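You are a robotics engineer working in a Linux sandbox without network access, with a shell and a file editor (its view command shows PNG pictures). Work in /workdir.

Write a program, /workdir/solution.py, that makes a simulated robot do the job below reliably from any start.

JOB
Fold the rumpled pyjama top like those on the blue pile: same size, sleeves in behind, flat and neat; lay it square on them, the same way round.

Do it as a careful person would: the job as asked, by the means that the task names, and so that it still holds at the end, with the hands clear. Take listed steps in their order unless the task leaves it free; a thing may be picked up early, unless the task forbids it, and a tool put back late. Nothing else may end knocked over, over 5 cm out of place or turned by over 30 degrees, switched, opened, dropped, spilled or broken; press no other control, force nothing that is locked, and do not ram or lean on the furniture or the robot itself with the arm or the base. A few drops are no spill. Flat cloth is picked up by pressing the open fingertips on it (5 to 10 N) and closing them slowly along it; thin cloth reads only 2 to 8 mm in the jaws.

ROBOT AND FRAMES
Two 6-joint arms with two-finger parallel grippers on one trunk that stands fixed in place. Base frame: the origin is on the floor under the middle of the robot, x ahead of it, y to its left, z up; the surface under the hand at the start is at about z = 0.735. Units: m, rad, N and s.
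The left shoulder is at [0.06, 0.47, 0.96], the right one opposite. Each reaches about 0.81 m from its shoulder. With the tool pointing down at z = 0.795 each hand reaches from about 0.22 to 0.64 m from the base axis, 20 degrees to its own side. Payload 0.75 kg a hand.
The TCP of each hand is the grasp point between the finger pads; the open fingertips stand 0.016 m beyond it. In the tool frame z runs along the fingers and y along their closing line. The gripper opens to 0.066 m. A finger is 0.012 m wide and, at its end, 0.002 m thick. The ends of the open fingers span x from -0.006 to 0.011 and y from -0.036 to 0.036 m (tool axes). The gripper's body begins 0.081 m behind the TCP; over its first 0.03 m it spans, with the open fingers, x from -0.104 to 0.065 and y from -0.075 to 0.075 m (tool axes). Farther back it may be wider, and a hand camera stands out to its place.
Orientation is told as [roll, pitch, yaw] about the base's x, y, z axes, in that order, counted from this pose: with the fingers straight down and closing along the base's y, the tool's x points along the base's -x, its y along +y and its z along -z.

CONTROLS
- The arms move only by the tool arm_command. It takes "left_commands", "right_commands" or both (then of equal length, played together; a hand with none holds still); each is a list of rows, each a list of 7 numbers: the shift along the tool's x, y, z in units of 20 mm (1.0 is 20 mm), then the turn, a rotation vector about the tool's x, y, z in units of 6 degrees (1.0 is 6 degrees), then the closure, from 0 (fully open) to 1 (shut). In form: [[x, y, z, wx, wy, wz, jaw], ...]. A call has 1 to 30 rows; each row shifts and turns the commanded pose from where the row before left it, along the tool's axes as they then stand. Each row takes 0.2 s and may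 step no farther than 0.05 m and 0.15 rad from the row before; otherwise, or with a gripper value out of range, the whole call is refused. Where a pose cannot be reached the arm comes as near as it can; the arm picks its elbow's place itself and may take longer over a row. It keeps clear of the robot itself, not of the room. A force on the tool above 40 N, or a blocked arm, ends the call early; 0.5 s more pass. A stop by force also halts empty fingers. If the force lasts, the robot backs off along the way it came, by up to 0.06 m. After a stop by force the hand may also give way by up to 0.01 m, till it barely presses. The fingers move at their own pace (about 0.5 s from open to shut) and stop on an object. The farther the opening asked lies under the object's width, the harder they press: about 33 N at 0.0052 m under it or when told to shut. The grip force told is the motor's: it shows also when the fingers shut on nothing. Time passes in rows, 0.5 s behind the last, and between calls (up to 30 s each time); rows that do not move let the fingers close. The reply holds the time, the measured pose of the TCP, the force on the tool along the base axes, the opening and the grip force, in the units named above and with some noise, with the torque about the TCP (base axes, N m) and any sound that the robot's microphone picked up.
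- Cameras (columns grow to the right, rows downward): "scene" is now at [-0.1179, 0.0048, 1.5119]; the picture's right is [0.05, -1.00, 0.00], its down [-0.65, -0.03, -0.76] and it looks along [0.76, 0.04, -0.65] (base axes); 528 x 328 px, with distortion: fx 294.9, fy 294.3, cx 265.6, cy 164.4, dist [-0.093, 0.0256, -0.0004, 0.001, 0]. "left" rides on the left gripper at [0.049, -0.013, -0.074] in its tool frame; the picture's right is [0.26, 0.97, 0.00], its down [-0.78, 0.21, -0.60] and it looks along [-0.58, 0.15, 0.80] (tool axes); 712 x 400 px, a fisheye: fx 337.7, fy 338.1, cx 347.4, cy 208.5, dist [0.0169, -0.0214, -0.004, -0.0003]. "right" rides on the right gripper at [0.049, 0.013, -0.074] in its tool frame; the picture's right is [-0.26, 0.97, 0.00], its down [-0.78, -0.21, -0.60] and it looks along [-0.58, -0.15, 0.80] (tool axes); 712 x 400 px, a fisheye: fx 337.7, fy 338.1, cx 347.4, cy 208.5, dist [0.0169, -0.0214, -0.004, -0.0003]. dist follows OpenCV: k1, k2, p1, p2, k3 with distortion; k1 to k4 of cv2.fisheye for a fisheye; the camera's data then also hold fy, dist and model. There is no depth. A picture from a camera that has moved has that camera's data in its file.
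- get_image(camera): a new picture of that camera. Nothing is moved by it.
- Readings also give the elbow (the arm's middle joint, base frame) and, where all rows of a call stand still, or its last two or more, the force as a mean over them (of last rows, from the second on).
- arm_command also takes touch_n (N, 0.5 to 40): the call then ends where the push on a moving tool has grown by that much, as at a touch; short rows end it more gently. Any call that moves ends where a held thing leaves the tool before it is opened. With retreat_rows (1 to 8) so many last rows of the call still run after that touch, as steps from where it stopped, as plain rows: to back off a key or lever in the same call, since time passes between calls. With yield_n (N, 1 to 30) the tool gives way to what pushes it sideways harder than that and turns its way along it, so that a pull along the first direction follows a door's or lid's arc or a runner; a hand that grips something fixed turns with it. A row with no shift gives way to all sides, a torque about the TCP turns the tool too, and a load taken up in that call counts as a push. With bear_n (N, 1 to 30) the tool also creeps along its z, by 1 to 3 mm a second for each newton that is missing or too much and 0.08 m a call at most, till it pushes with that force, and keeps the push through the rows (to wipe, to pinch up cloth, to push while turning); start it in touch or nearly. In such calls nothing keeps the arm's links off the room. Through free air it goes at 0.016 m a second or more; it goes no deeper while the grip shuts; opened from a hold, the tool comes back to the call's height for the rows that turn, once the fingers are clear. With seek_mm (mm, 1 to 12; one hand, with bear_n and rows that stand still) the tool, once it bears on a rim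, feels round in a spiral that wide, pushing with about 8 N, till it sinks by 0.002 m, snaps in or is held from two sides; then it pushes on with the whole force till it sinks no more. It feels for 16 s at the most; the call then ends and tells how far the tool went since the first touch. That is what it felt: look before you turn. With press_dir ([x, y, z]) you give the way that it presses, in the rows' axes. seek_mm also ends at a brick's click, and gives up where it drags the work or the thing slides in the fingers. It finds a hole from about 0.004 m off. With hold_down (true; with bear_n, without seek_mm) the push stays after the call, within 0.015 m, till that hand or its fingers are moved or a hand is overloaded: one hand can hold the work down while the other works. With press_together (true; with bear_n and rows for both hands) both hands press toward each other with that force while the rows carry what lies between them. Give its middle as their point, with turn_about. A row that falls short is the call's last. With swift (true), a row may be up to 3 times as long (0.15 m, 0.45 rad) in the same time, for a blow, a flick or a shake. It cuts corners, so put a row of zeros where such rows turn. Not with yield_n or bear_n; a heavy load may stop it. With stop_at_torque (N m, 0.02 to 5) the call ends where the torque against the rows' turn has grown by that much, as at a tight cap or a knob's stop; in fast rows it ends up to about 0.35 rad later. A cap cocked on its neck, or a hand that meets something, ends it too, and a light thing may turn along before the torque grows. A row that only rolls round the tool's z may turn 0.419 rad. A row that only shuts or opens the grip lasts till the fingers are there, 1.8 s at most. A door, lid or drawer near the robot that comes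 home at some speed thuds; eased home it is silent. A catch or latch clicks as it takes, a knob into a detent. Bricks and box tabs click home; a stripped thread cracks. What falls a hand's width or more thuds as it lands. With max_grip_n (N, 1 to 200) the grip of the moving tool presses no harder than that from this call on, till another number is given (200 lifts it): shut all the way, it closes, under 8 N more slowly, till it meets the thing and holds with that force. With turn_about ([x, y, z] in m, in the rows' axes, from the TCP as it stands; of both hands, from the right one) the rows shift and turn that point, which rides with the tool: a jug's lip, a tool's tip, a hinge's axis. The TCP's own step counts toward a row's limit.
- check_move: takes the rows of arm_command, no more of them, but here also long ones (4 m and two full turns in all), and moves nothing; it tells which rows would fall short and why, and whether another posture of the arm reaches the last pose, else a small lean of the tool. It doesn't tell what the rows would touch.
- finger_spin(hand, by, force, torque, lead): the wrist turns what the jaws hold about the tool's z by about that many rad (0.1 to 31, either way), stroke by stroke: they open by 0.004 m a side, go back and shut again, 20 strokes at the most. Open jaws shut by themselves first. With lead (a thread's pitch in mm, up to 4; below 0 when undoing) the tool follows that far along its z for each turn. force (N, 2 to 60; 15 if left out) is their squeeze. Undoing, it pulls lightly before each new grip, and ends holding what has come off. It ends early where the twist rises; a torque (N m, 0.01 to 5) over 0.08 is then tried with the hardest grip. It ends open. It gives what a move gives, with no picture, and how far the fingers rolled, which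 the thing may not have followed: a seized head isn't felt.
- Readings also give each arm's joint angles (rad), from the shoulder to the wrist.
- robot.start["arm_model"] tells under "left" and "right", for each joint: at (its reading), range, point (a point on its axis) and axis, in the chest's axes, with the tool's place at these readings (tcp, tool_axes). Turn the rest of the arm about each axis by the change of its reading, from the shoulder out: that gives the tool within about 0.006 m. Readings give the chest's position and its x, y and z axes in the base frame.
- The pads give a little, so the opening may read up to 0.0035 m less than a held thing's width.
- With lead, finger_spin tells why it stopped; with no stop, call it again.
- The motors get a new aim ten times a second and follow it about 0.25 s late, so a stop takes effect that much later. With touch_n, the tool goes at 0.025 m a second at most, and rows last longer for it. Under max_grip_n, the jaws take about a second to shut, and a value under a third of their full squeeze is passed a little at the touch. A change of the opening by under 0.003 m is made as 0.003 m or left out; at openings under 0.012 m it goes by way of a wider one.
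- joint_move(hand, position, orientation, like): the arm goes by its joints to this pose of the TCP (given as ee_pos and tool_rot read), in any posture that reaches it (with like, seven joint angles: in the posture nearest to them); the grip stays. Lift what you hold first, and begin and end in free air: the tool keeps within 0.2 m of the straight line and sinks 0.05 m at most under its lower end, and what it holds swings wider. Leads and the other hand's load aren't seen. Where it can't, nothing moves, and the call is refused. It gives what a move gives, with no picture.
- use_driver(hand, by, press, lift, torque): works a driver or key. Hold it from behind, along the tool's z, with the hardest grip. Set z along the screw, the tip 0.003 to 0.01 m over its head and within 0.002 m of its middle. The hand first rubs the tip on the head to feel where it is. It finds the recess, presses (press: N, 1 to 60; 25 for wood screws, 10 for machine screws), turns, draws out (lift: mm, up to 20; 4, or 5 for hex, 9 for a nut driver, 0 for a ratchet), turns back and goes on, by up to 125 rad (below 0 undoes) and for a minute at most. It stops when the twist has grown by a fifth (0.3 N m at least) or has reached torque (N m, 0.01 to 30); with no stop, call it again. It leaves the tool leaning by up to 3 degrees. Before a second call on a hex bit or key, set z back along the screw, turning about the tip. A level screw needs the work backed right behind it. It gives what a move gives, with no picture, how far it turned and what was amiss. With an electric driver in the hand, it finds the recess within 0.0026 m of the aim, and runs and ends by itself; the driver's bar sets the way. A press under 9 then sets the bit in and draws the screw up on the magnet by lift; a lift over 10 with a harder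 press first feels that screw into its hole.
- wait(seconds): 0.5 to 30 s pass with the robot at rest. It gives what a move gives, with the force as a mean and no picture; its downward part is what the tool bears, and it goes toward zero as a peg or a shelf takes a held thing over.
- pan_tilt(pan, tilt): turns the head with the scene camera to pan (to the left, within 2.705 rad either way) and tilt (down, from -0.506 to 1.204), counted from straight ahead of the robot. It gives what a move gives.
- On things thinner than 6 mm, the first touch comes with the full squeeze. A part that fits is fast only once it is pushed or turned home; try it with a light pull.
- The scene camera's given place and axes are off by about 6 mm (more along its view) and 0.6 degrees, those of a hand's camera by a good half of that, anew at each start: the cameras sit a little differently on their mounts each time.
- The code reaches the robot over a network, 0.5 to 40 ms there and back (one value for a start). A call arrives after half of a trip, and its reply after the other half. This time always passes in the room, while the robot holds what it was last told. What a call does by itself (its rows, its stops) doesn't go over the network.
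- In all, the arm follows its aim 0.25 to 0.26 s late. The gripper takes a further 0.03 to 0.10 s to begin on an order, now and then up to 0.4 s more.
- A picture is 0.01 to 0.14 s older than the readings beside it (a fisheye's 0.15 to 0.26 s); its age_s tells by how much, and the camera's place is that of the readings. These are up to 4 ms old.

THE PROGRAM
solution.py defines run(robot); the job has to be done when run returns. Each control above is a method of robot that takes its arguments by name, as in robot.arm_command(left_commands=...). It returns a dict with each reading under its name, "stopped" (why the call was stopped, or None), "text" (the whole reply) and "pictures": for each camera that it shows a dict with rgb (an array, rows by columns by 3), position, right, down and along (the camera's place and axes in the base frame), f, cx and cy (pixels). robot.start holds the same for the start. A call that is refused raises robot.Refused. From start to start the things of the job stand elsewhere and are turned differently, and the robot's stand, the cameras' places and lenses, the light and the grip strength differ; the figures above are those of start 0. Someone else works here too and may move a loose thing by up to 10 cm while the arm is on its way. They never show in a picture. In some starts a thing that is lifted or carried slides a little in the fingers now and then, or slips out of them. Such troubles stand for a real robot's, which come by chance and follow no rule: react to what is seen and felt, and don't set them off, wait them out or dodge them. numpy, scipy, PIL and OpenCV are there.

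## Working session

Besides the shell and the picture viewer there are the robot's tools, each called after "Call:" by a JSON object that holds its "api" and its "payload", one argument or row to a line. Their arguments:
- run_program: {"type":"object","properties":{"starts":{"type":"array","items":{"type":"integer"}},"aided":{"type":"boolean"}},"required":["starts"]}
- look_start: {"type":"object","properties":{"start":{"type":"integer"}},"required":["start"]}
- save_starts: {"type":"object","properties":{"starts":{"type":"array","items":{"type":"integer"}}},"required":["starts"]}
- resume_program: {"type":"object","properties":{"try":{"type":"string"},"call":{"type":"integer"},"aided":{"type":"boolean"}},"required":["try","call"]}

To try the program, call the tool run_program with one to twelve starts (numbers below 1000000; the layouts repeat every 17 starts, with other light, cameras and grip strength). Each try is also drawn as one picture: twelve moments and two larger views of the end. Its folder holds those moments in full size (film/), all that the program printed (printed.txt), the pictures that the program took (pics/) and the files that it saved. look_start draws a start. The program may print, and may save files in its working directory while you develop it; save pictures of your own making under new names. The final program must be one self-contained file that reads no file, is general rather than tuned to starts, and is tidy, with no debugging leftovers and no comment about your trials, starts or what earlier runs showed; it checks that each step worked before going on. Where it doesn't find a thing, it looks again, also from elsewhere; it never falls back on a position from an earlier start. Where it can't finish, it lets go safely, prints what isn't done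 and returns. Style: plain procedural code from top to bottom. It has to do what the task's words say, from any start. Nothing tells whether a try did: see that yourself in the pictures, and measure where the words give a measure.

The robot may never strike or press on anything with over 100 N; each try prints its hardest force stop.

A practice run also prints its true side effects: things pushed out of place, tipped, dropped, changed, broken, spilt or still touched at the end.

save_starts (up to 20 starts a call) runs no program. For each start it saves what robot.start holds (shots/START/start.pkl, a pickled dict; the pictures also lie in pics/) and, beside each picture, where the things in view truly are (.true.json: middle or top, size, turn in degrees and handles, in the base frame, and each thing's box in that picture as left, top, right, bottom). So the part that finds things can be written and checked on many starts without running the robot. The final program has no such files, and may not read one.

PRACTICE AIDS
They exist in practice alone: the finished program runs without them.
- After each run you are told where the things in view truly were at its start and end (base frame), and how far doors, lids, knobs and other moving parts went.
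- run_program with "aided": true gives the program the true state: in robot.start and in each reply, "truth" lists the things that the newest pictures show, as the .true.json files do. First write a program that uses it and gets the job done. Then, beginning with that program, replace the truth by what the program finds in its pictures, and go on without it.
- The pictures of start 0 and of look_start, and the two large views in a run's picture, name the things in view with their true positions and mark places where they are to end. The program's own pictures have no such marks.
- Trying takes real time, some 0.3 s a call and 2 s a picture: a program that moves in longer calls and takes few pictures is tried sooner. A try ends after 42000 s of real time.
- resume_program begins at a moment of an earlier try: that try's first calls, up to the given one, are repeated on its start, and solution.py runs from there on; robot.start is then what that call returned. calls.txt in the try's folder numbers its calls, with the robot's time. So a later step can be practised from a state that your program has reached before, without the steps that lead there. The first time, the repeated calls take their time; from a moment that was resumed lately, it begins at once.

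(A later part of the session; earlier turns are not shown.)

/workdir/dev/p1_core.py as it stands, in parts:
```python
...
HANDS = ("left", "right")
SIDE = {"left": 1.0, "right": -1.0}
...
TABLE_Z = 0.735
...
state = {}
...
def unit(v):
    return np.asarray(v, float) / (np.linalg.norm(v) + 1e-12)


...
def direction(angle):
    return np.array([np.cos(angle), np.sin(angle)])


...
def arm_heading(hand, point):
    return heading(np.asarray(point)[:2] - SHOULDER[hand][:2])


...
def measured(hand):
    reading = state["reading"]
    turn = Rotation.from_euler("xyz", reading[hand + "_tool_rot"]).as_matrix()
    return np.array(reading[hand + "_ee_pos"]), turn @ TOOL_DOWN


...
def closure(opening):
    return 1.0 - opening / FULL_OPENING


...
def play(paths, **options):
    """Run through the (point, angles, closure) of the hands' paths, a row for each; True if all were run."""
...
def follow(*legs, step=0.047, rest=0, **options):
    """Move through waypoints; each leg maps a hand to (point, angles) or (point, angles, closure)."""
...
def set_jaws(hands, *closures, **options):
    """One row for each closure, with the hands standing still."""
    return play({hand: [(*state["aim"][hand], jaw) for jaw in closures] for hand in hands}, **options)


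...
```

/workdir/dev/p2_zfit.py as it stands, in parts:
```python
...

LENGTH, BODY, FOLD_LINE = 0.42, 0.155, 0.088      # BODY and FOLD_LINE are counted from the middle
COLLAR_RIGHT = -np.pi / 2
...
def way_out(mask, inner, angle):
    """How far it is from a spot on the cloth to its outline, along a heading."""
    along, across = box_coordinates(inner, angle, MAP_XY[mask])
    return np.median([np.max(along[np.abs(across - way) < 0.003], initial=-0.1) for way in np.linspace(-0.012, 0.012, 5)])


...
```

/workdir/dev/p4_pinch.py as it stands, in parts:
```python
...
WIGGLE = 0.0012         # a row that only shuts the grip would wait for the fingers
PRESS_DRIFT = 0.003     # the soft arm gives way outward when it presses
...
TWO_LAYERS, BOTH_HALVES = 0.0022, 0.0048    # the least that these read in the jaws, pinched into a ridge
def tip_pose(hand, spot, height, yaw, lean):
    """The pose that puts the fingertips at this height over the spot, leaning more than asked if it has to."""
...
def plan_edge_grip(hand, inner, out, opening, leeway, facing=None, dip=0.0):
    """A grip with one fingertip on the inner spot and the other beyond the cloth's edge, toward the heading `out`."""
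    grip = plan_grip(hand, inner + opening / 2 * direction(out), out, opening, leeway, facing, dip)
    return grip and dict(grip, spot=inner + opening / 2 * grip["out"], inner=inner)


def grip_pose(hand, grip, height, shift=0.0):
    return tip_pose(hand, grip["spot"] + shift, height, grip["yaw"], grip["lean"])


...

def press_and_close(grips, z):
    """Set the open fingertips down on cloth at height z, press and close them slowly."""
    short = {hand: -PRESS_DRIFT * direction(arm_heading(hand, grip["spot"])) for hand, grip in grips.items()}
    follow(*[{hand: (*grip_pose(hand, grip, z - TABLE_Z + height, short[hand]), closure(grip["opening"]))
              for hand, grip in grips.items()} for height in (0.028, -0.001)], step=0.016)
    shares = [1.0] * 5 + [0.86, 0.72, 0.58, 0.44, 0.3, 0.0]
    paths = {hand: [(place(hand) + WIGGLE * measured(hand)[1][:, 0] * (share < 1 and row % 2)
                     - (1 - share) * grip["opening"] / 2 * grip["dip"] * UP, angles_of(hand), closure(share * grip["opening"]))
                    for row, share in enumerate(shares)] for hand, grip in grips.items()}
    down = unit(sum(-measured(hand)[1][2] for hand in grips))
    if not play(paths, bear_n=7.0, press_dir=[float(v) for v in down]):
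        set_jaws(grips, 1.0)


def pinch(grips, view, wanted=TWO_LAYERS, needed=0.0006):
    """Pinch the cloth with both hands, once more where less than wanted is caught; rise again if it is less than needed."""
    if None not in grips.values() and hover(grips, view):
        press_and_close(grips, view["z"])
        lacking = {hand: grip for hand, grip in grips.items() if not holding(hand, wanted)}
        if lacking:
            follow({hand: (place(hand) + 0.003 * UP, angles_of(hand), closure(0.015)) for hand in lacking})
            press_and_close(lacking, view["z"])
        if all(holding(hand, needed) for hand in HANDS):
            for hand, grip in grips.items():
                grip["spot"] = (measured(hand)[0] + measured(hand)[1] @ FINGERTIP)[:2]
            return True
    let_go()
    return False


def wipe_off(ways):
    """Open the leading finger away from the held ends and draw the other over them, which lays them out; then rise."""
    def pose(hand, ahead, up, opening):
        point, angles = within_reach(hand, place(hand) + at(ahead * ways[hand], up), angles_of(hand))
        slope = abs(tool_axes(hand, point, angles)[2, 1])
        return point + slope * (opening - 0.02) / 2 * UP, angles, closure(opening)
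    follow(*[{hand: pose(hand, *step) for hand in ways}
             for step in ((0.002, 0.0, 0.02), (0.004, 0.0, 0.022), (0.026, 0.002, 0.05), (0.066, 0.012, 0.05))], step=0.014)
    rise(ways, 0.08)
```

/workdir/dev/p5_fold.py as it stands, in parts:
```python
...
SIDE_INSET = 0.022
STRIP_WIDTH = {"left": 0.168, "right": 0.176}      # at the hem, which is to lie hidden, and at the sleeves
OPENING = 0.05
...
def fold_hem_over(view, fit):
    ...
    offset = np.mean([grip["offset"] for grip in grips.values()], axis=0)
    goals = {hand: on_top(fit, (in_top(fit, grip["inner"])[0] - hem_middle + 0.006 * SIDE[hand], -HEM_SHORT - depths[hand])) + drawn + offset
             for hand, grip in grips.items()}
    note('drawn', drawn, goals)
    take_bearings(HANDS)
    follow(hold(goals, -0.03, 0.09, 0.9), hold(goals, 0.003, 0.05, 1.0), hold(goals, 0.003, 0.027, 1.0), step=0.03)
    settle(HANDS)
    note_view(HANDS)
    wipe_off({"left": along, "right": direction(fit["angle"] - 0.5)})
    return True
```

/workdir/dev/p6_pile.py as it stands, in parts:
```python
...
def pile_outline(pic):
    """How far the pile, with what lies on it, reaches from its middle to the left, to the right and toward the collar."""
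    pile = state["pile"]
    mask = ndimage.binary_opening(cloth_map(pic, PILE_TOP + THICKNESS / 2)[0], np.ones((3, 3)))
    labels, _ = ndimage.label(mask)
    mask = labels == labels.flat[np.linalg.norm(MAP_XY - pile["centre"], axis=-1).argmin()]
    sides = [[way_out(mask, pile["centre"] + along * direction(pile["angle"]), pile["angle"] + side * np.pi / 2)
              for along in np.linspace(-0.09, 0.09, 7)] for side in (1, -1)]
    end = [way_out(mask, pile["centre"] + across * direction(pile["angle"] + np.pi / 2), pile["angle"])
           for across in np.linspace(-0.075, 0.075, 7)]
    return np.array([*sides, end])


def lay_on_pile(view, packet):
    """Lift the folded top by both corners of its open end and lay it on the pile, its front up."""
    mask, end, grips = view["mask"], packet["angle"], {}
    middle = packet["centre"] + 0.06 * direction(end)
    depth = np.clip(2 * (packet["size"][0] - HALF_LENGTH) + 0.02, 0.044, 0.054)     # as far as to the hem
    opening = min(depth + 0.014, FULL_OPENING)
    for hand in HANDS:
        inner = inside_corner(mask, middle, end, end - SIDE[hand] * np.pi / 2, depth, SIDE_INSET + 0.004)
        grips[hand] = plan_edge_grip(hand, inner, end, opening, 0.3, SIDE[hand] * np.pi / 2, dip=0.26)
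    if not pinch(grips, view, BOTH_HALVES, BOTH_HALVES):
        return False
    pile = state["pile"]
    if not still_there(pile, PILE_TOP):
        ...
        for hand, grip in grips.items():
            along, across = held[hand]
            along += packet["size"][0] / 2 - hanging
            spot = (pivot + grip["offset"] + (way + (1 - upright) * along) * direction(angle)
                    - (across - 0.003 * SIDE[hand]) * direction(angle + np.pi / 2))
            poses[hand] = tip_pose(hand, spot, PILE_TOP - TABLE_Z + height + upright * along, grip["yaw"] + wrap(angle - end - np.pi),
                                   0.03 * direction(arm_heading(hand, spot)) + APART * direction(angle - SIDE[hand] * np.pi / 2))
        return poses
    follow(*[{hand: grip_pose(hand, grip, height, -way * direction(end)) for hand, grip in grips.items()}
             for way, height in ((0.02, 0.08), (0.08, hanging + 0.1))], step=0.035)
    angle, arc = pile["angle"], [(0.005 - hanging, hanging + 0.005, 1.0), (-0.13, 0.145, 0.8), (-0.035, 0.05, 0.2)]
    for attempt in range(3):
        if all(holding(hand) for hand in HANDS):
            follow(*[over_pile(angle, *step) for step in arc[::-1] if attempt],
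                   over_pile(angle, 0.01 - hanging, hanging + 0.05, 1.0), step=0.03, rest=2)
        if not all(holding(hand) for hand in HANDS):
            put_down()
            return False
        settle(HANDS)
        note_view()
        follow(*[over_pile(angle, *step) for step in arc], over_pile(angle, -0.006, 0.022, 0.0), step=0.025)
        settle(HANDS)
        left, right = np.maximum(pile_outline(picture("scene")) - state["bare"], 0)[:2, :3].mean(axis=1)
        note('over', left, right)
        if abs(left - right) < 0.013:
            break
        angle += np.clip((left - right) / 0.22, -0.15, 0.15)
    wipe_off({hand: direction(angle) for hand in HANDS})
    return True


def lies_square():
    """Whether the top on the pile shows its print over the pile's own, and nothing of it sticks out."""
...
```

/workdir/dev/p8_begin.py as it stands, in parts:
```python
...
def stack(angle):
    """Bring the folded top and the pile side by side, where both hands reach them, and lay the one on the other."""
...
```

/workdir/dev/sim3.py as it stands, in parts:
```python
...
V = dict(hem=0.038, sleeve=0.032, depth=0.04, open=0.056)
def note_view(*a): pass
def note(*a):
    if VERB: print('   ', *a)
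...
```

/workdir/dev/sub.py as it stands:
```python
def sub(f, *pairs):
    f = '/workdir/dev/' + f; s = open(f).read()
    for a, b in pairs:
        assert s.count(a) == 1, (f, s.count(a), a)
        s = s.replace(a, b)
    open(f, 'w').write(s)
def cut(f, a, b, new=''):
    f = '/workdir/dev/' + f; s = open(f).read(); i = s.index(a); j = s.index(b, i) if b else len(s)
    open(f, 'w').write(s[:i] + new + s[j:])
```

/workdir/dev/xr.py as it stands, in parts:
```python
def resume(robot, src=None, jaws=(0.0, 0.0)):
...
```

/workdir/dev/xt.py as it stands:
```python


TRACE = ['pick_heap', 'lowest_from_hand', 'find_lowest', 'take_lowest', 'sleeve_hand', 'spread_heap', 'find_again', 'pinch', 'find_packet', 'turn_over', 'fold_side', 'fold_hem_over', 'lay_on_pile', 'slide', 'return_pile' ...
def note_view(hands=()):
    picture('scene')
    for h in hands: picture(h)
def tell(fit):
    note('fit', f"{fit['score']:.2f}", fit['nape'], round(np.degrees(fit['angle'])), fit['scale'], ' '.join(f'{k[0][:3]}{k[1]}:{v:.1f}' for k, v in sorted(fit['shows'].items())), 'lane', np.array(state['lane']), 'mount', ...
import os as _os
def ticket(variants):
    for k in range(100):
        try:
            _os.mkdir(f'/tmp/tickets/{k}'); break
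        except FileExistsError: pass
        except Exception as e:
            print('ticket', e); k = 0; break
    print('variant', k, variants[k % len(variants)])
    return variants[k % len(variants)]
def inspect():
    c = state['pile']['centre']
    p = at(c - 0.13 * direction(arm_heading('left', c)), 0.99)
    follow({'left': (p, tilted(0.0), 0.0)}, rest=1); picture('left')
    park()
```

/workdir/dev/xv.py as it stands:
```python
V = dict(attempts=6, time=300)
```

```bash
cd /workdir/dev; mkdir -p old/v10; cp p*.py old/v10/; grep -n -E "#(10[0-9]|11[0-9]|12[0-5]) |find_packet|pinch|pile|over|square" /workdir/runs/034_start1/log.txt | sed -n '/#100 /,/#125 /p' | cut -c1-260; sed -n 100,112p /workdir/runs/034_start1/calls.txt | cut -c1-120; cat two.py
```

```text
145: 163.7  1546   #100 pic ['119_scene'] [[0.342, -0.12, 0.742], [0.335, -0.176, 0.742], [0.422, -0.124, 0.746], [0.392, -0.219, 0.741]] [0.326, -0.133, 0.737] 0.26 pile (0.54, 0.405, 0.766, -4.0) (0.55, 0.404, 0.745, -7.0)
146: 163.7  1546 pile {'score': np.float32(1.3381081), 'centre': array([0.52 , 0.408]), 'angle': np.float64(-0.11344640137963147)}
147: 163.7  1546 < find_packet (<(380, 581)>, 3.192) -> {centre:[ 0.427 -0.15 ], angle:3.069, size:[0.217 0.175], fill:0.985}
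148: 167.0  1548   #101 11  l[0.522 0.409 0.802] e[-0.  3. -3.] F[5. 0. 5.] w64.7 q4=0.0
149: 167.0  1549   #102 pic ['121_scene'] [[0.342, -0.12, 0.742], [0.335, -0.176, 0.742], [0.422, -0.124, 0.746], [0.392, -0.219, 0.741]] [0.326, -0.133, 0.737] 0.26 pile (0.54, 0.405, 0.766, -4.0) (0.55, 0.404, 0.745, -7.0)
151: 172.5  1558   #103 24  l[0.391 0.097 0.788] e[ 11.   7. -17.] F[-6. 13. 14.] w64.1 q4=-0.0
152: 173.8  1560   #104 4  l[0.384 0.09  0.889] e[ 3.  1. -8.] F[-0.  2. -7.] w64.7 q4=0.0
154: 176.8  1562   #105 12  l[0.242 0.501 1.023] e[ 2.  1. -7.] F[ 2. -2. -9.] w64.7 q4=0.0 r[ 0.242 -0.501  1.028] e[ 3. -1. -2.] F[-7.  1. -8.] w65.5 q4=-0.0
155: 176.8  1562   #106 pic ['126_scene'] [[0.342, -0.12, 0.742], [0.335, -0.176, 0.742], [0.422, -0.124, 0.746], [0.392, -0.219, 0.741]] [0.326, -0.133, 0.737] 0.26 pile
156: 176.8  1563 pile {'score': np.float32(1.1960702), 'centre': array([0.384, 0.092]), 'angle': np.float64(0.0)}
157: 176.8  1563 < find_packet (<(380, 581)>, 3.069) -> {centre:[ 0.427 -0.15 ], angle:3.069, size:[0.217 0.175], fill:0.984}
158: 181.5  1566   #107 18  l[ 0.326 -0.078  0.788] e[-3.  1. -7.] F[ 2. -3.  4.] w58.8 q4=-0.2 r[ 0.327 -0.211  0.794] e[-3. -1. -1.] F[2. 1. 6.] w59.4 q4=-0.3
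159: 181.5  1567   #108 pic ['128_left'] [[0.342, -0.12, 0.742], [0.335, -0.176, 0.742], [0.422, -0.124, 0.746], [0.392, -0.219, 0.741]] [0.326, -0.133, 0.737] 0.26
161: 181.5  1568   #109 pic ['129_right'] [[0.342, -0.12, 0.742], [0.335, -0.176, 0.742], [0.422, -0.124, 0.746], [0.392, -0.219, 0.741]] [0.326, -0.133, 0.737] 0.26
163: 183.0  1583   #110 3  l[ 0.331 -0.068  0.761] e[-2. -0.  4.] F[-1. -0. 13.] w59.1 q4=-0.2 r[ 0.332 -0.219  0.759] e[-1.  0.  2.] F[-6. -4. 16.] w59.9 q4=-0.5
164: 186.3  1641   #111 11  l[ 0.335 -0.072  0.755] e[ 2. -4.  6.] F[-2.  1. 10.] w5.6 q4=-0.2 r[ 0.335 -0.217  0.754] e[2. 2. 5.] F[-5. -4. 19.] w7.6 q4=-0.5
165: 186.3  1641 < pinch ({left:{spot:[ 0.339 -0.077], yaw:1.499, lean:[ 0.251 -0.138], out:[-0.997  0.072], dip:0.260, opening:0.058, cost:0.014, inner:[ 0.362 -0.086], offse -> True
166: 186.3  1642   #112 pic ['133_scene'] [[0.334, -0.121, 0.739], [0.326, -0.171, 0.743], [0.414, -0.125, 0.747], [0.382, -0.219, 0.741]] [0.321, -0.131, 0.737] 0.25 pile (0.401, 0.091, 0.766, 7.0) (0.412, 0.101, 0.745, 5.0)
168: 186.3  1644   #113 pic ['134_scene'] [[0.334, -0.121, 0.739], [0.326, -0.171, 0.743], [0.414, -0.125, 0.747], [0.382, -0.219, 0.741]] [0.321, -0.131, 0.737] 0.25 pile (0.401, 0.091, 0.766, 7.0) (0.412, 0.101, 0.745, 5.0)
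169: 186.3  1646   #114 pic ['135_left'] [[0.334, -0.121, 0.739], [0.326, -0.171, 0.743], [0.414, -0.125, 0.747], [0.382, -0.219, 0.741]] [0.321, -0.131, 0.737] 0.25
170: 186.3  1647   #115 pic ['136_right'] [[0.334, -0.121, 0.739], [0.326, -0.171, 0.743], [0.414, -0.125, 0.747], [0.382, -0.219, 0.741]] [0.321, -0.131, 0.737] 0.25
171: 189.1  1684   #116 10  l[ 0.41  -0.076  1.009] e[  1.  -1. -10.] F[-1.  0. -6.] w2.2 q4=-0.4 r[ 0.416 -0.219  1.017] e[ 2.  4. -6.] F[-6. -4. -5.] w3.9 q4=-0.1
172: 192.0  1714   #117 12  l[0.292 0.164 1.014] e[ 2. -3. -6.] F[  8. -11.   2.] w2.0 q4=0.1 r[0.292 0.017 1.006] e[ 3.  3. -4.] F[-10. -18.  -7.] w3.9 q4=0.1
173: 192.9  1722   #118 1  l[0.291 0.168 1.02 ] e[ 1.  1. -0.] F[ 2. -4. -4.] w2.0 q4=0.1 r[0.289 0.013 1.01 ] e[ 0. -1.  0.] F[10. 19.  3.] w3.9 q4=0.1
174: 192.9  1723   #119 pic ['140_scene'] [[0.28, 0.127, 0.991], [0.264, 0.047, 0.995], [0.31, 0.106, 0.884], [0.226, 0.138, 0.874]] [0.265, 0.153, 0.982] 0.14 pile (0.401, 0.091, 0.766, 7.0) (0.412, 0.101, 0.745, 5.0)
175: 196.2  1769   #120 13  l[0.449 0.167 0.812] e[-2.  0. -2.] F[-12.   7.   3.] w2.0 q4=0.1 r[0.438 0.012 0.814] e[-2. -1.  0.] F[-16. -17.   2.] w3.9 q4=0.1
176: 196.2  1770   #121 pic ['142_scene'] [[0.449, 0.142, 0.802], [0.425, 0.055, 0.812], [0.349, 0.112, 0.809], [0.313, 0.175, 0.809]] [0.427, 0.171, 0.801] 0.24 pile (0.401, 0.091, 0.766, 7.0) (0.412, 0.101, 0.745, 5.0)
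177: 196.2  1770 over 0.0326666666666667 0.0
178: 199.5  1820   #122 13  l[0.285 0.141 1.023] e[ 3. -1.  3.] F[-0. -1. -8.] w2.0 q4=0.1 r[ 0.302 -0.007  1.01 ] e[1. 2. 1.] F[-10. -17.  -7.] w3.6 q4=0.1
179: 200.3  1828   #123 1  l[0.282 0.145 1.02 ] e[ 0.  3. -1.] F[  9. -11.   4.] w2.0 q4=0.1 r[ 0.3   -0.011  1.008] e[-1. -2. -2.] F[10. 19.  6.] w3.6 q4=0.1
180: 200.3  1829   #124 pic ['145_scene'] [[0.275, 0.103, 0.986], [0.272, 0.023, 0.995], [0.288, 0.065, 0.877], [0.235, 0.126, 0.86]] [0.268, 0.135, 0.977] 0.13 pile (0.401, 0.091, 0.766, 7.0) (0.412, 0.101, 0.745, 5.0)
181: 203.5  1870   #125 13  l[0.438 0.167 0.811] e[-4.  1. -3.] F[-12.   8.   3.] w2.0 q4=0.1 r[0.448 0.007 0.808] e[-3. -4. -6.] F[-13. -14.   2.] w3.9 q4=0.2
100 163.7 s get_image
101 167.0 s arm_command
102 167.1 s get_image
103 172.5 s arm_command
104 173.8 s arm_command
105 176.8 s arm_command
106 176.8 s get_image
107 181.5 s arm_command
108 181.6 s get_image
109 181.7 s get_image
110 183.0 s arm_command
111 186.3 s arm_command
112 186.3 s get_image
# two.py RUN:START:n,n,n RUN:START:n,n ... : like look.py over several runs
exec(open('/workdir/dev/tst.py').read())
Z = int(os.environ.get('Z', 400)); C = eval(os.environ.get('C', '(0.42,-0.03)')); half = int(os.environ.get('H', 105)); ims = []
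for arg in sys.argv[1:]:
    r, s, ns = arg.split(':'); run = f'/workdir/runs/{int(r):03d}_start{s}'
    for n in ns.split(','):
        f = glob.glob(f'{run}/pics/{int(n):03d}_*.png')[0] if n != 'L' else sorted(glob.glob(f'{run}/pics/*scene.png'), key=lambda x: int(os.path.basename(x).split('_')[0]))[-1]
        k = os.path.basename(f)[:-4]
        p = load(f); im = np.clip(p['rgb'] * min(2.2, 205 / np.percentile(p['rgb'], 85)), 0, 255).astype(np.uint8)
        if 'scene' in k:
            hv = int(half * 0.62); c = project(p, np.array([*C, 0.76])); x0, y0 = int(np.clip(c[0] - half, 0, 528 - 2 * half)), int(np.clip(c[1] - hv, 0, 328 - 2 * hv))
            sc = Z / (2 * half); im = cv2.resize(im[y0:y0 + 2 * hv, x0:x0 + 2 * half], None, fx=sc, fy=sc, interpolation=cv2.INTER_CUBIC)
        else: im = cv2.resize(np.ascontiguousarray(im[::-1, ::-1][:, 33:679]), (Z, int(Z * 0.62)), interpolation=cv2.INTER_AREA)
        cv2.putText(im, f'{r}/{s} {k}', (3, 14), 0, 0.45, (255, 0, 0)); ims.append(im)
sheet(ims, int(os.environ.get('COLS', 4)))
```

View /workdir/start0/pics/000_scene.png

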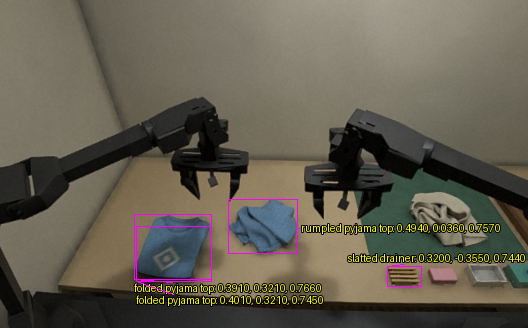

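```bash
cd /workdir/dev; cat > /tmp/e.py <<'EOF'
from sub import *
cut('p4_pinch.py', 'def press_and_close(', 'def pinch(', '''def closing_pose(hand, grip, z, share):
    """The pose with this share of the opening left. To scoop, the inner fingertip stays and the outer one runs along the table."""
    scoop, half = grip.get("scoop", 0.0), grip["opening"] / 2
    dip = grip["dip"] + scoop * (1 - share)
    shift = -PRESS_DRIFT * direction(arm_heading(hand, grip["spot"])) - (scoop > 0) * (1 - share) * half * grip["out"]
    height = z - TABLE_Z - half * (grip["dip"] - share * dip)
    return tip_pose(hand, grip["spot"] + shift, height, grip["yaw"], grip["lean"] - (dip - grip["dip"]) * grip["out"])


def press_and_close(grips, z):
    """Set the open fingertips down on cloth at height z, press and close them slowly."""
    follow(*[{hand: (*closing_pose(hand, grip, z + height, 1.0), closure(grip["opening"])) for hand, grip in grips.items()}
             for height in (0.028, -0.001)], step=0.016)
    steps = 9 if any("scoop" in grip for grip in grips.values()) else 6
    paths = {hand: [] for hand in grips}
    for row, share in enumerate([1.0] * 4 + [*np.linspace(1, 0.3 * 6 / steps, steps), 0.0]):
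        for hand, grip in grips.items():
            point, angles = closing_pose(hand, grip, z - 0.001, share)
            paths[hand].append((point + WIGGLE * measured(hand)[1][:, 0] * (share < 1 and row % 2), angles, closure(share * grip["opening"])))
    down = unit(sum(-measured(hand)[1][2] for hand in grips))
    if not play(paths, bear_n=7.0, press_dir=[float(v) for v in down]):
        set_jaws(grips, 1.0)


''')
sub('p4_pinch.py', ('def wipe_off(ways):', 'def wipe_off(ways, length):'),
 ('(0.066, 0.012, 0.05))]', '(length, 0.012, 0.05))]'))
sub('p5_fold.py', ('direction(fit["angle"] - 0.5)})', 'direction(fit["angle"] - 0.5)}, 0.066)'),
 ('STRIP_WIDTH = {"left": 0.168, "right": 0.176}', 'STRIP_WIDTH = {"left": 0.182, "right": 0.185}'))
sub('p2_table.py', ('0.42, 0.155, 0.088 ', '0.42, 0.155, 0.095 '))
cut('p6_pile.py', '    depth = np.clip(2 * (packet', '    pile = state["pile"]\n    if not still', '''    reach = packet["size"][0] / 2 - V['depth']
    for hand in HANDS:
        aside = end - SIDE[hand] * np.pi / 2
        inner = packet["centre"] + reach * direction(end)
        inner += (way_out(mask, inner, aside) - V['inset']) * direction(aside)
        grip = plan_edge_grip(hand, inner, end, V['opening'], 0.3, SIDE[hand] * np.pi / 2, dip=V['dip'])
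        grips[hand] = grip and dict(grip, scoop=V['scoop'])
    if not pinch(grips, view, BOTH_HALVES, BOTH_HALVES):
        return False
''')
sub('p6_pile.py', ('    middle = packet["centre"] + 0.06 * direction(end)\n', ''),
 ('''    follow(*[{hand: grip_pose(hand, grip, height, -way * direction(end)) for hand, grip in grips.items()}
             for way, height in ((0.02, 0.08), (0.08, hanging + 0.1))], step=0.035)
''', '''    for way, height in ((0.015, 0.07), (0.06, hanging + 0.07)):
        follow({hand: grip_pose(hand, grip, height, -way * direction(end)) for hand, grip in grips.items()}, step=0.035)
        note_view(HANDS)
'''),
 ('wipe_off({hand: direction(angle) for hand in HANDS})', "wipe_off({hand: direction(angle) for hand in HANDS}, V['wipe'])"))
EOF
PYTHONPATH=. python3 /tmp/e.py
cat > x14.py <<'EOF'


def run(robot):
    resume(robot, V['src'])
    state.update(stacked=False, home=None, pile=dict(centre=np.array([0.384, 0.092]), angle=0.0))
    if not stack(np.pi): return
    note('OK', lies_square())
EOF
echo "V = dict(src='034_start1', depth=0.063, opening=0.066, inset=0.022, dip=0.2, scoop=0.25, wipe=0.085)" > xv.py
./build.sh xr.py xt.py xv.py x14.py; cat fake.py | head -60; cat sim3.py | head -50
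```

```text
"""Kinematic stand-in for the robot: checks rows, reach and timing offline."""
import pickle, numpy as np
from scipy.spatial.transform import Rotation
DOWN = np.diag([-1.0, 1.0, -1.0])
class Fake:
    class Refused(Exception): pass
    def __init__(s, start=0):
        s.start = pickle.load(open(f'/workdir/shots/{start}/start.pkl', 'rb'))
        s.r = dict(s.start); s.t = 0
        s.P = {h: (np.array(s.start[h + '_ee_pos']), Rotation.from_euler('xyz', s.start[h + '_tool_rot']).as_matrix() @ DOWN) for h in ('left', 'right')}
        s.trace = []
    def arm_command(s, **k):
        for h in s.P:
            rows = k.get(h + '_commands')
            if not rows: continue
            assert len(rows) <= 30
            p, R = s.P[h]
            for r in rows:
                d, w = np.array(r[:3]) * 0.02, np.array(r[3:6]) * np.radians(6)
                f = 3 if k.get('swift') else 1
                assert np.linalg.norm(d) <= 0.05 * f and np.linalg.norm(w) <= 0.15 * f and 0 <= r[6] <= 1, (d, w, r)
                p = p + R @ d; R = R @ Rotation.from_rotvec(w).as_matrix()
                sh = np.array([0.06, 0.47 if h == 'left' else -0.47, 0.96])
                assert np.linalg.norm(p - 0.2 * R[:, 2] - sh) < 0.595
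                w = p - 0.2 * R[:, 2] - sh; d = np.linalg.norm(w); el = np.arcsin(w[2] / d); al = np.arccos(d / 0.606)
                u = w[:2] / np.linalg.norm(w[:2])
                elbow = sh + 0.306 * np.append(u * np.cos(el + al), np.sin(el + al))
                fore = (w + sh - elbow) / np.linalg.norm(w + sh - elbow)
                n = np.array([-u[1], u[0], 0]); dn = np.cross(n, fore); t = R[:, 2]
                q4 = np.arctan2(t @ np.cross(fore, dn), t @ dn); n2 = Rotation.from_rotvec(q4 * fore).apply(n)
                q6 = np.arctan2(np.cross(n2, R[:, 1]) @ t, n2 @ R[:, 1])
                box = np.array([[x, y, z] for x in (-0.115, 0.065) for y in (-0.075, 0.075) for z in (-0.081, -0.13)]) @ R.T + p
                s.trace.append(dict(h=h, t=round(s.t, 1), p=p, elbow=abs(elbow[1]), q5=np.arccos(fore @ t), q4=abs(q4), q6=abs(q6), low=box[:, 2].min() - 0.735, wall=box[:, 1].max(), d=d, q2=el + al))
            s.P[h] = p, R; n = len(rows)
            s.r[h + '_ee_pos'] = list(p); s.r[h + '_tool_rot'] = list(Rotation.from_matrix(R @ DOWN).as_euler('xyz'))
            s.r[h + '_width'] = max(0.003, 0.066 * (1 - rows[-1][6]))
        s.t += 0.2 * n + 0.5
        s.r.update(t=s.t, stopped=None, text='')
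        return dict(s.r)
    def pan_tilt(s, **k): s.t += 1; return dict(s.r)
    def get_image(s, camera): return dict(s.r, pictures=s.start['pictures'])
    def report(s, label=''):
        out = []
        for k, f in (('elbow', max), ('q5', min), ('q4', max), ('q6', max), ('low', min), ('wall', max), ('q2', max)):
            if s.trace:
                r = f(s.trace, key=lambda r: r[k]); out.append(f"{k}={r[k]:.3f}{r['h'][0]}@{r['t']}")
        print(label.ljust(26), 't', round(s.t, 1), *out); s.trace = []
exec(open('/workdir/dev/tst.py').read()); exec(open('/workdir/dev/fake.py').read())
V = dict(hem=0.038, sleeve=0.032, depth=0.04, open=0.056)
def note_view(*a): pass
def note(*a):
    if VERB: print('   ', *a)
def find_again(pic, view, spot, expected=(0.0, 0.0), span=35): return np.array(expected)
def add_sighting(*a): pass
def poly(fit, folded):
    im = np.zeros(MAP_XY.shape[:2], np.uint8)
    cv2.fillPoly(im, [cellxy(on_top(fit, [(s * a, b) for s in (1, -1) for (a, b), _ in half_shape(s, folded)[::s]]))], 1); return im > 0
def mk(nape, angle, hem=1, folded=()):
    fit = dict(nape=np.array(nape), angle=np.radians(angle), scale=np.ones(2), shows={('hem', 1): hem, ('hem', -1): hem})
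    return dict(mask=poly(fit, folded), pic={}, z=0.738), fit
def print_centre(*a): return None
def still_there(*a): return True
def pile_outline(*a): return np.zeros((3, 7))
def holding(*a): return True
_pg = plan_grip
def plan_grip(*a, **k):
    g = _pg(*a, **k)
    if VERB: print('   grip', a[0], a[1], None if g is None else (round(np.degrees(g['yaw'])), g['lean'], round(np.degrees(heading(g['out'])))), 'closing', round(np.degrees(a[2])))
    return g
VERB = len(sys.argv) > 1
for edge, y in ((0.25, -0.25), (0.30, -0.24)):
    R = Fake(); begin(R); state.update(edge=edge, lane=(-0.3, 0.25)); park(); R.trace = []
    print('==', edge, y)
    view, fit = mk((edge + 0.04 + 0.095, y), -90, folded=(-1,))
    r = fold_side(view, fit); park(); R.report(f'side {r}')
    view, fit = mk((edge + 0.04 + 0.095, y), -90, folded=(-1, 1))
    r = fold_hem_over(view, fit); park(); R.report(f'hem {r}')
    c = np.array([edge + 0.165, -0.14])
    slide('right', dict(centre=np.array([edge + 0.125, -0.04]), angle=-np.pi/2), 0.745, dict(centre=c, angle=np.pi)); park(); R.report('slide')
    A, B = dict(centre=np.array([0.59, 0.27]), angle=0.5), dict(centre=np.array([edge + 0.135, 0.105]), angle=0.0)
    slide('left', A, PILE_TOP, B); park(); R.report('fetch'); slide('left', B, PILE_TOP+.013, A); park(); R.report('return')
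    state['pile'] = dict(centre=np.array([edge + 0.145, 0.115]), angle=0.0)
    a, b = box_coordinates(c, np.pi)
    view['mask'] = (np.abs(a) < 0.1145) & (np.abs(b) < 0.09)
    state['bare'] = np.zeros((3, 7)); r = lay_on_pile(view, dict(centre=c, angle=np.pi, size=np.array([0.217, 0.18]))); park(); R.report(f'lay {r}')
    view, fit = mk((edge + 0.04 + 0.095, y), -90, folded=(-1,))
    r = turn_over(view, fit); park(); R.report(f'turn {r}')
    follow({'left': hang_pose('left', 1.4), 'right': ready_pose('right', 1.12)}); follow(abreast(0.5, -0.04, 1.22, 0.495, 1.2)); lay_diagonally(0.48); park(); R.report('diag')
    follow({'left': (*hang_pose('left', 1.5), 1.0)}); put_down(); park(); R.report('put')
    take_off_pile(); park(); R.report('off')Traceback (most recent call last):
  File "/tmp/e.py", line 31, in <module>
    sub('p2_table.py', ('0.42, 0.155, 0.088 ', '0.42, 0.155, 0.095 '))
    ~~~^^^^^^^^^^^^^^^^^^^^^^^^^^^^^^^^^^^^^^^^^^^^^^^^^^^^^^^^^^^^^^^
  File "/workdir/dev/sub.py", line 4, in sub
    assert s.count(a) == 1, (f, s.count(a), a)
           ^^^^^^^^^^^^^^^
AssertionError: ('/workdir/dev/p2_table.py', 0, '0.42, 0.155, 0.088 ')
```

```bash
cd /workdir/dev; cp old/v10/p*.py .; sed -i "s/sub('p2_table.py', ('0.42/sub('p2_zfit.py', ('0.42/" /tmp/e.py; PYTHONPATH=. python3 /tmp/e.py; ./build.sh xr.py xt.py xv.py x14.py; sed -i "s/^V = dict(hem.*/exec(open('\/workdir\/dev\/xv.py').read())/" sim3.py; python3 sim3.py 2>&1 | grep -E "lay|Error|==|line"
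```

```text
== 0.25 -0.25
lay True                   t 106.3 elbow=0.528l@80.5 q5=0.274r@85.7 q4=0.809r@85.7 q6=2.859l@85.7 low=0.044l@85.7 wall=0.591l@102.6 q2=2.219l@102.6
== 0.3 -0.24
lay True                   t 106.5 elbow=0.520l@80.9 q5=0.271r@86.1 q4=0.712r@86.1 q6=2.889r@86.1 low=0.028l@86.1 wall=0.591l@102.6 q2=2.219l@102.6
```

Call:
{"api": "resume_program", "payload": {
  "try": "034_start1",
  "call": 105,
  "aided": true
}}

```text
start 1: the program ran to its end; ended at 212 s after 32 calls; force stops 0; side effects: pj pile was pushed out of place; picture: runs/035_start1/film.png
truly, at the start (base frame, m): rumpled pyjama top middle [0.464, 0.088, 0.757], its own corners (two of the hem, then the upper outer ends) [[0.418, 0.057, 0.738], [0.467, 0.095, 0.737], [0.507, 0.032, 0.736], [0.402, 0.195, 0.737]], the middle of its top edge [0.504, 0.13, 0.737], 22% lying open; slatted drainer middle [0.32, -0.355, 0.744], turned 0.0 degrees; folded pyjama top middle [0.54, 0.405, 0.766], turned -94.0 degrees; folded pyjama top middle [0.55, 0.404, 0.745], turned -97.0 degrees; pink soap middle [0.32, -0.47, 0.747], turned 0.0 degrees
truly, at the end (base frame, m): rumpled pyjama top middle [0.378, 0.092, 0.791], its own corners (two of the hem, then the upper outer ends) [[0.48, 0.112, 0.793], [0.478, 0.059, 0.787], [0.391, 0.124, 0.783], [0.395, 0.029, 0.8]], the middle of its top edge [0.475, 0.094, 0.788], 26% lying open; pink soap middle [0.32, -0.47, 0.747], turned 0.0 degrees; soap dish middle [0.32, -0.595, 0.75], turned 0.0 degrees; slatted drainer middle [0.32, -0.355, 0.744], turned 0.0 degrees; soap lid middle [0.32, -0.72, 0.759], turned 0.0 degrees
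```

```bash
cd /workdir/dev; cat /workdir/runs/035_start1/log.txt | cut -c1-230 | sed -E 's/\[\[.*\]\] //; s/ pile \(.*//'; ls /workdir/runs/035_start1/pics
```

```text
 177.8   881   #2 pic ['130_scene'] [0.326, -0.133, 0.737] 0.26 pile
 177.8   881 pile {'score': np.float32(1.203038), 'centre': array([0.384, 0.092]), 'angle': np.float64(0.0)}
 177.8   881 < find_packet (<(380, 581)>, 3.142) -> {centre:[ 0.428 -0.15 ], angle:3.089, size:[0.218 0.176], fill:0.984}
 182.5   883   #3 17  l[ 0.352 -0.073  0.795] e[1. 2. 0.] F[ 3. -5.  4.] w64.7 q4=-0.1 r[ 0.34  -0.217  0.794] e[-2. -2. -1.] F[2. 1. 6.] w65.5 q4=-0.1
 182.5   884   #4 pic ['132_left'] [0.326, -0.133, 0.737] 0.26
 182.5   884 < find_again (<pic>, {pic:<pic>, mask:<(380, 581)>, print:<(380, 581)>, hidden:<(380, 581)>, z:0.743}, [ 0.353 -0.08 ]) -> [0.005 0.009]
 182.5   885   #5 pic ['133_right'] [0.326, -0.133, 0.737] 0.26
 182.5   885 < find_again (<pic>, {pic:<pic>, mask:<(380, 581)>, print:<(380, 581)>, hidden:<(380, 581)>, z:0.743}, [ 0.346 -0.211]) -> [ 0.002 -0.007]
 183.9   889   #6 3  l[ 0.356 -0.064  0.761] e[ 2. -1.  4.] F[0. 2. 8.] w64.7 q4=-0.1 r[ 0.342 -0.223  0.758] e[-0.  1.  1.] F[2. 2. 6.] w65.5 q4=-0.2
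 187.5   921   #7 15  l[ 0.389 -0.075  0.757] e[ 6. -7.  8.] F[ 2. -7. 12.] w8.7 q4=-0.5 r[ 0.373 -0.221  0.757] e[-0.  2.  7.] F[-8. -7. 14.] w7.3 q4=-0.9
 187.5   921 < pinch ({left:{spot:[ 0.396 -0.081], yaw:1.458, lean:[ 0.183 -0.162], out:[-0.994  0.112], dip:0.200, opening:0.066, cost:0.023, inner:[ 0.386 -0.084], scoop -> True
 187.5   921   #8 pic ['137_scene'] [0.363, -0.137, 0.747] 0.22
 187.5   921 bare 0 1580
 187.5   923   #9 pic ['138_scene'] [0.363, -0.137, 0.747] 0.22
 187.5   924   #10 pic ['139_left'] [0.363, -0.137, 0.747] 0.22
 187.5   925   #11 pic ['140_right'] [0.363, -0.137, 0.747] 0.22
 189.3   944   #12 5  l[ 0.411 -0.077  0.805] e[  4.  -2. -14.] F[-13.  24.   2.] w8.1 q4=-0.2 r[ 0.393 -0.22   0.818] e[ 3.  3. -3.] F[-0. -0. -8.] w7.0 q4=-0.1
 189.3   945   #13 pic ['142_scene'] [0.386, -0.136, 0.801] 0.2
 189.3   946   #14 pic ['143_left'] [0.386, -0.136, 0.801] 0.2
 189.3   947   #15 pic ['144_right'] [0.386, -0.136, 0.801] 0.2
 191.1   969   #16 6  l[ 0.447 -0.079  0.958] e[ -2.  -4. -13.] F[-2.  1. -8.] w8.1 q4=-0.2 r[ 0.436 -0.223  0.972] e[ 1.  2. -3.] F[ 0.  1. -6.] w7.0 q4=-0.0
 191.1   970   #17 pic ['146_scene'] [0.42, -0.14, 0.959] 0.1
 191.1   970   #18 pic ['147_left'] [0.42, -0.14, 0.959] 0.09
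 191.1   971   #19 pic ['148_right'] [0.42, -0.14, 0.96] 0.08
 194.2  1004   #20 12  l[0.292 0.171 0.984] e[  2.  -2. -13.] F[  8. -11.  -0.] w8.1 q4=0.1 r[0.29  0.015 0.994] e[ 3.  2. -4.] F[ -8. -19.  -8.] w7.0 q4=0.1
 195.0  1011   #21 1  l[0.29  0.172 0.998] e[ 0. -0.  1.] F[-0. -1. -9.] w8.1 q4=0.1 r[0.286 0.012 0.997] e[-0.  0. -0.] F[ 8. 18.  1.] w7.0 q4=0.1
 195.0  1012   #22 pic ['151_scene'] [0.275, 0.109, 0.989] 0.07
 197.8  1050   #23 11  l[0.429 0.17  0.816] e[ 0. -3.  2.] F[-12.   6.   3.] w8.1 q4=0.1 r[0.421 0.014 0.817] e[-4.  2.  2.] F[-16. -18.   2.] w7.0 q4=0.1
 198.6  1064   #24 1  l[0.429 0.173 0.813] e[ 0.  0. -1.] F[ 12. -11.   0.] w8.1 q4=0.1 r[0.425 0.014 0.815] e[-0.  2.  0.] F[-16. -17.   1.] w7.0 q4=0.1
 198.6  1066   #25 pic ['154_scene'] [0.415, 0.11, 0.808] 0.19
 198.6  1066 over 0.012666666666666678 0.0
 201.2  1095   #26 9  l[0.515 0.174 0.827] e[1. 1. 0.] F[-8.  4.  2.] w50.4 q4=0.1 r[0.51  0.01  0.828] e[-0. -2. -1.] F[-12. -14.   0.] w50.1 q4=0.1
 202.6  1099   #27 3  l[0.515 0.175 0.91 ] e[1. 3. 3.] F[-2.  2. -7.] w50.4 q4=0.1 r[0.512 0.01  0.908] e[ 2. -2. -1.] F[ 4.  5. -5.] w50.1 q4=0.1
 202.6  1099 < lay_on_pile ({pic:<pic>, mask:<(380, 581)>, print:<(380, 581)>, hidden:<(380, 581)>, z:0.743}, {centre:[ 0.428 -0.15 ], angle:3.089, size:[0.218 0.176], fill:0.98 -> True
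 206.4  1101   #28 16  l[0.239 0.502 1.029] e[-1.  2. -1.] F[ 7. -0.  5.] w66.1 q4=0.0 r[ 0.241 -0.501  1.029] e[ 1. -1. -1.] F[ 4.  1. -7.] w65.0 q4=0.0
 206.4  1102   #29 pic ['158_scene'] [0.475, 0.094, 0.788] 0.26 pile
 206.4  1102 square [-0.003  0.04 ] 0.0 [[10, 16, 14, 10, 2, 0, 14], [0, 0, 2, 2, 4, 6, 10], [4, 0, 2, 6, 10, 20, 22]]
 209.1  1103   #30 10  l[0.302 0.19  0.988] e[ 3. -0. -2.] F[-7. 10. -5.] w66.1 q4=0.0
 209.1  1104   #31 pic ['160_left'] [0.475, 0.094, 0.788] 0.26
 211.9  1106   #32 11  l[0.24 0.5  1.03] e[-0.  0. -0.] F[ 8. -0.  5.] w66.1 q4=0.0 r[ 0.241 -0.501  1.032] e[ 1. -1.  2.] F[ 1. -2. -7.] w65.0 q4=0.0
 211.9  1106 OK False
130_scene.json
130_scene.png
132_left.json
132_left.png
133_right.json
133_right.png
137_scene.json
137_scene.png
138_scene.json
138_scene.png
139_left.json
139_left.png
140_right.json
140_right.png
142_scene.json
142_scene.png
143_left.json
143_left.png
144_right.json
144_right.png
146_scene.json
146_scene.png
147_left.json
147_left.png
148_right.json
148_right.png
151_scene.json
151_scene.png
154_scene.json
154_scene.png
158_scene.json
158_scene.png
160_left.json
160_left.png
```

```bash
cd /workdir/dev; C='(0.40,-0.02)' H=95 Z=480 COLS=4 python3 two.py 35:1:130,138,139,140,142,143,144,146,151,154,158,160
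```

```text
(891, 1920, 3)
```

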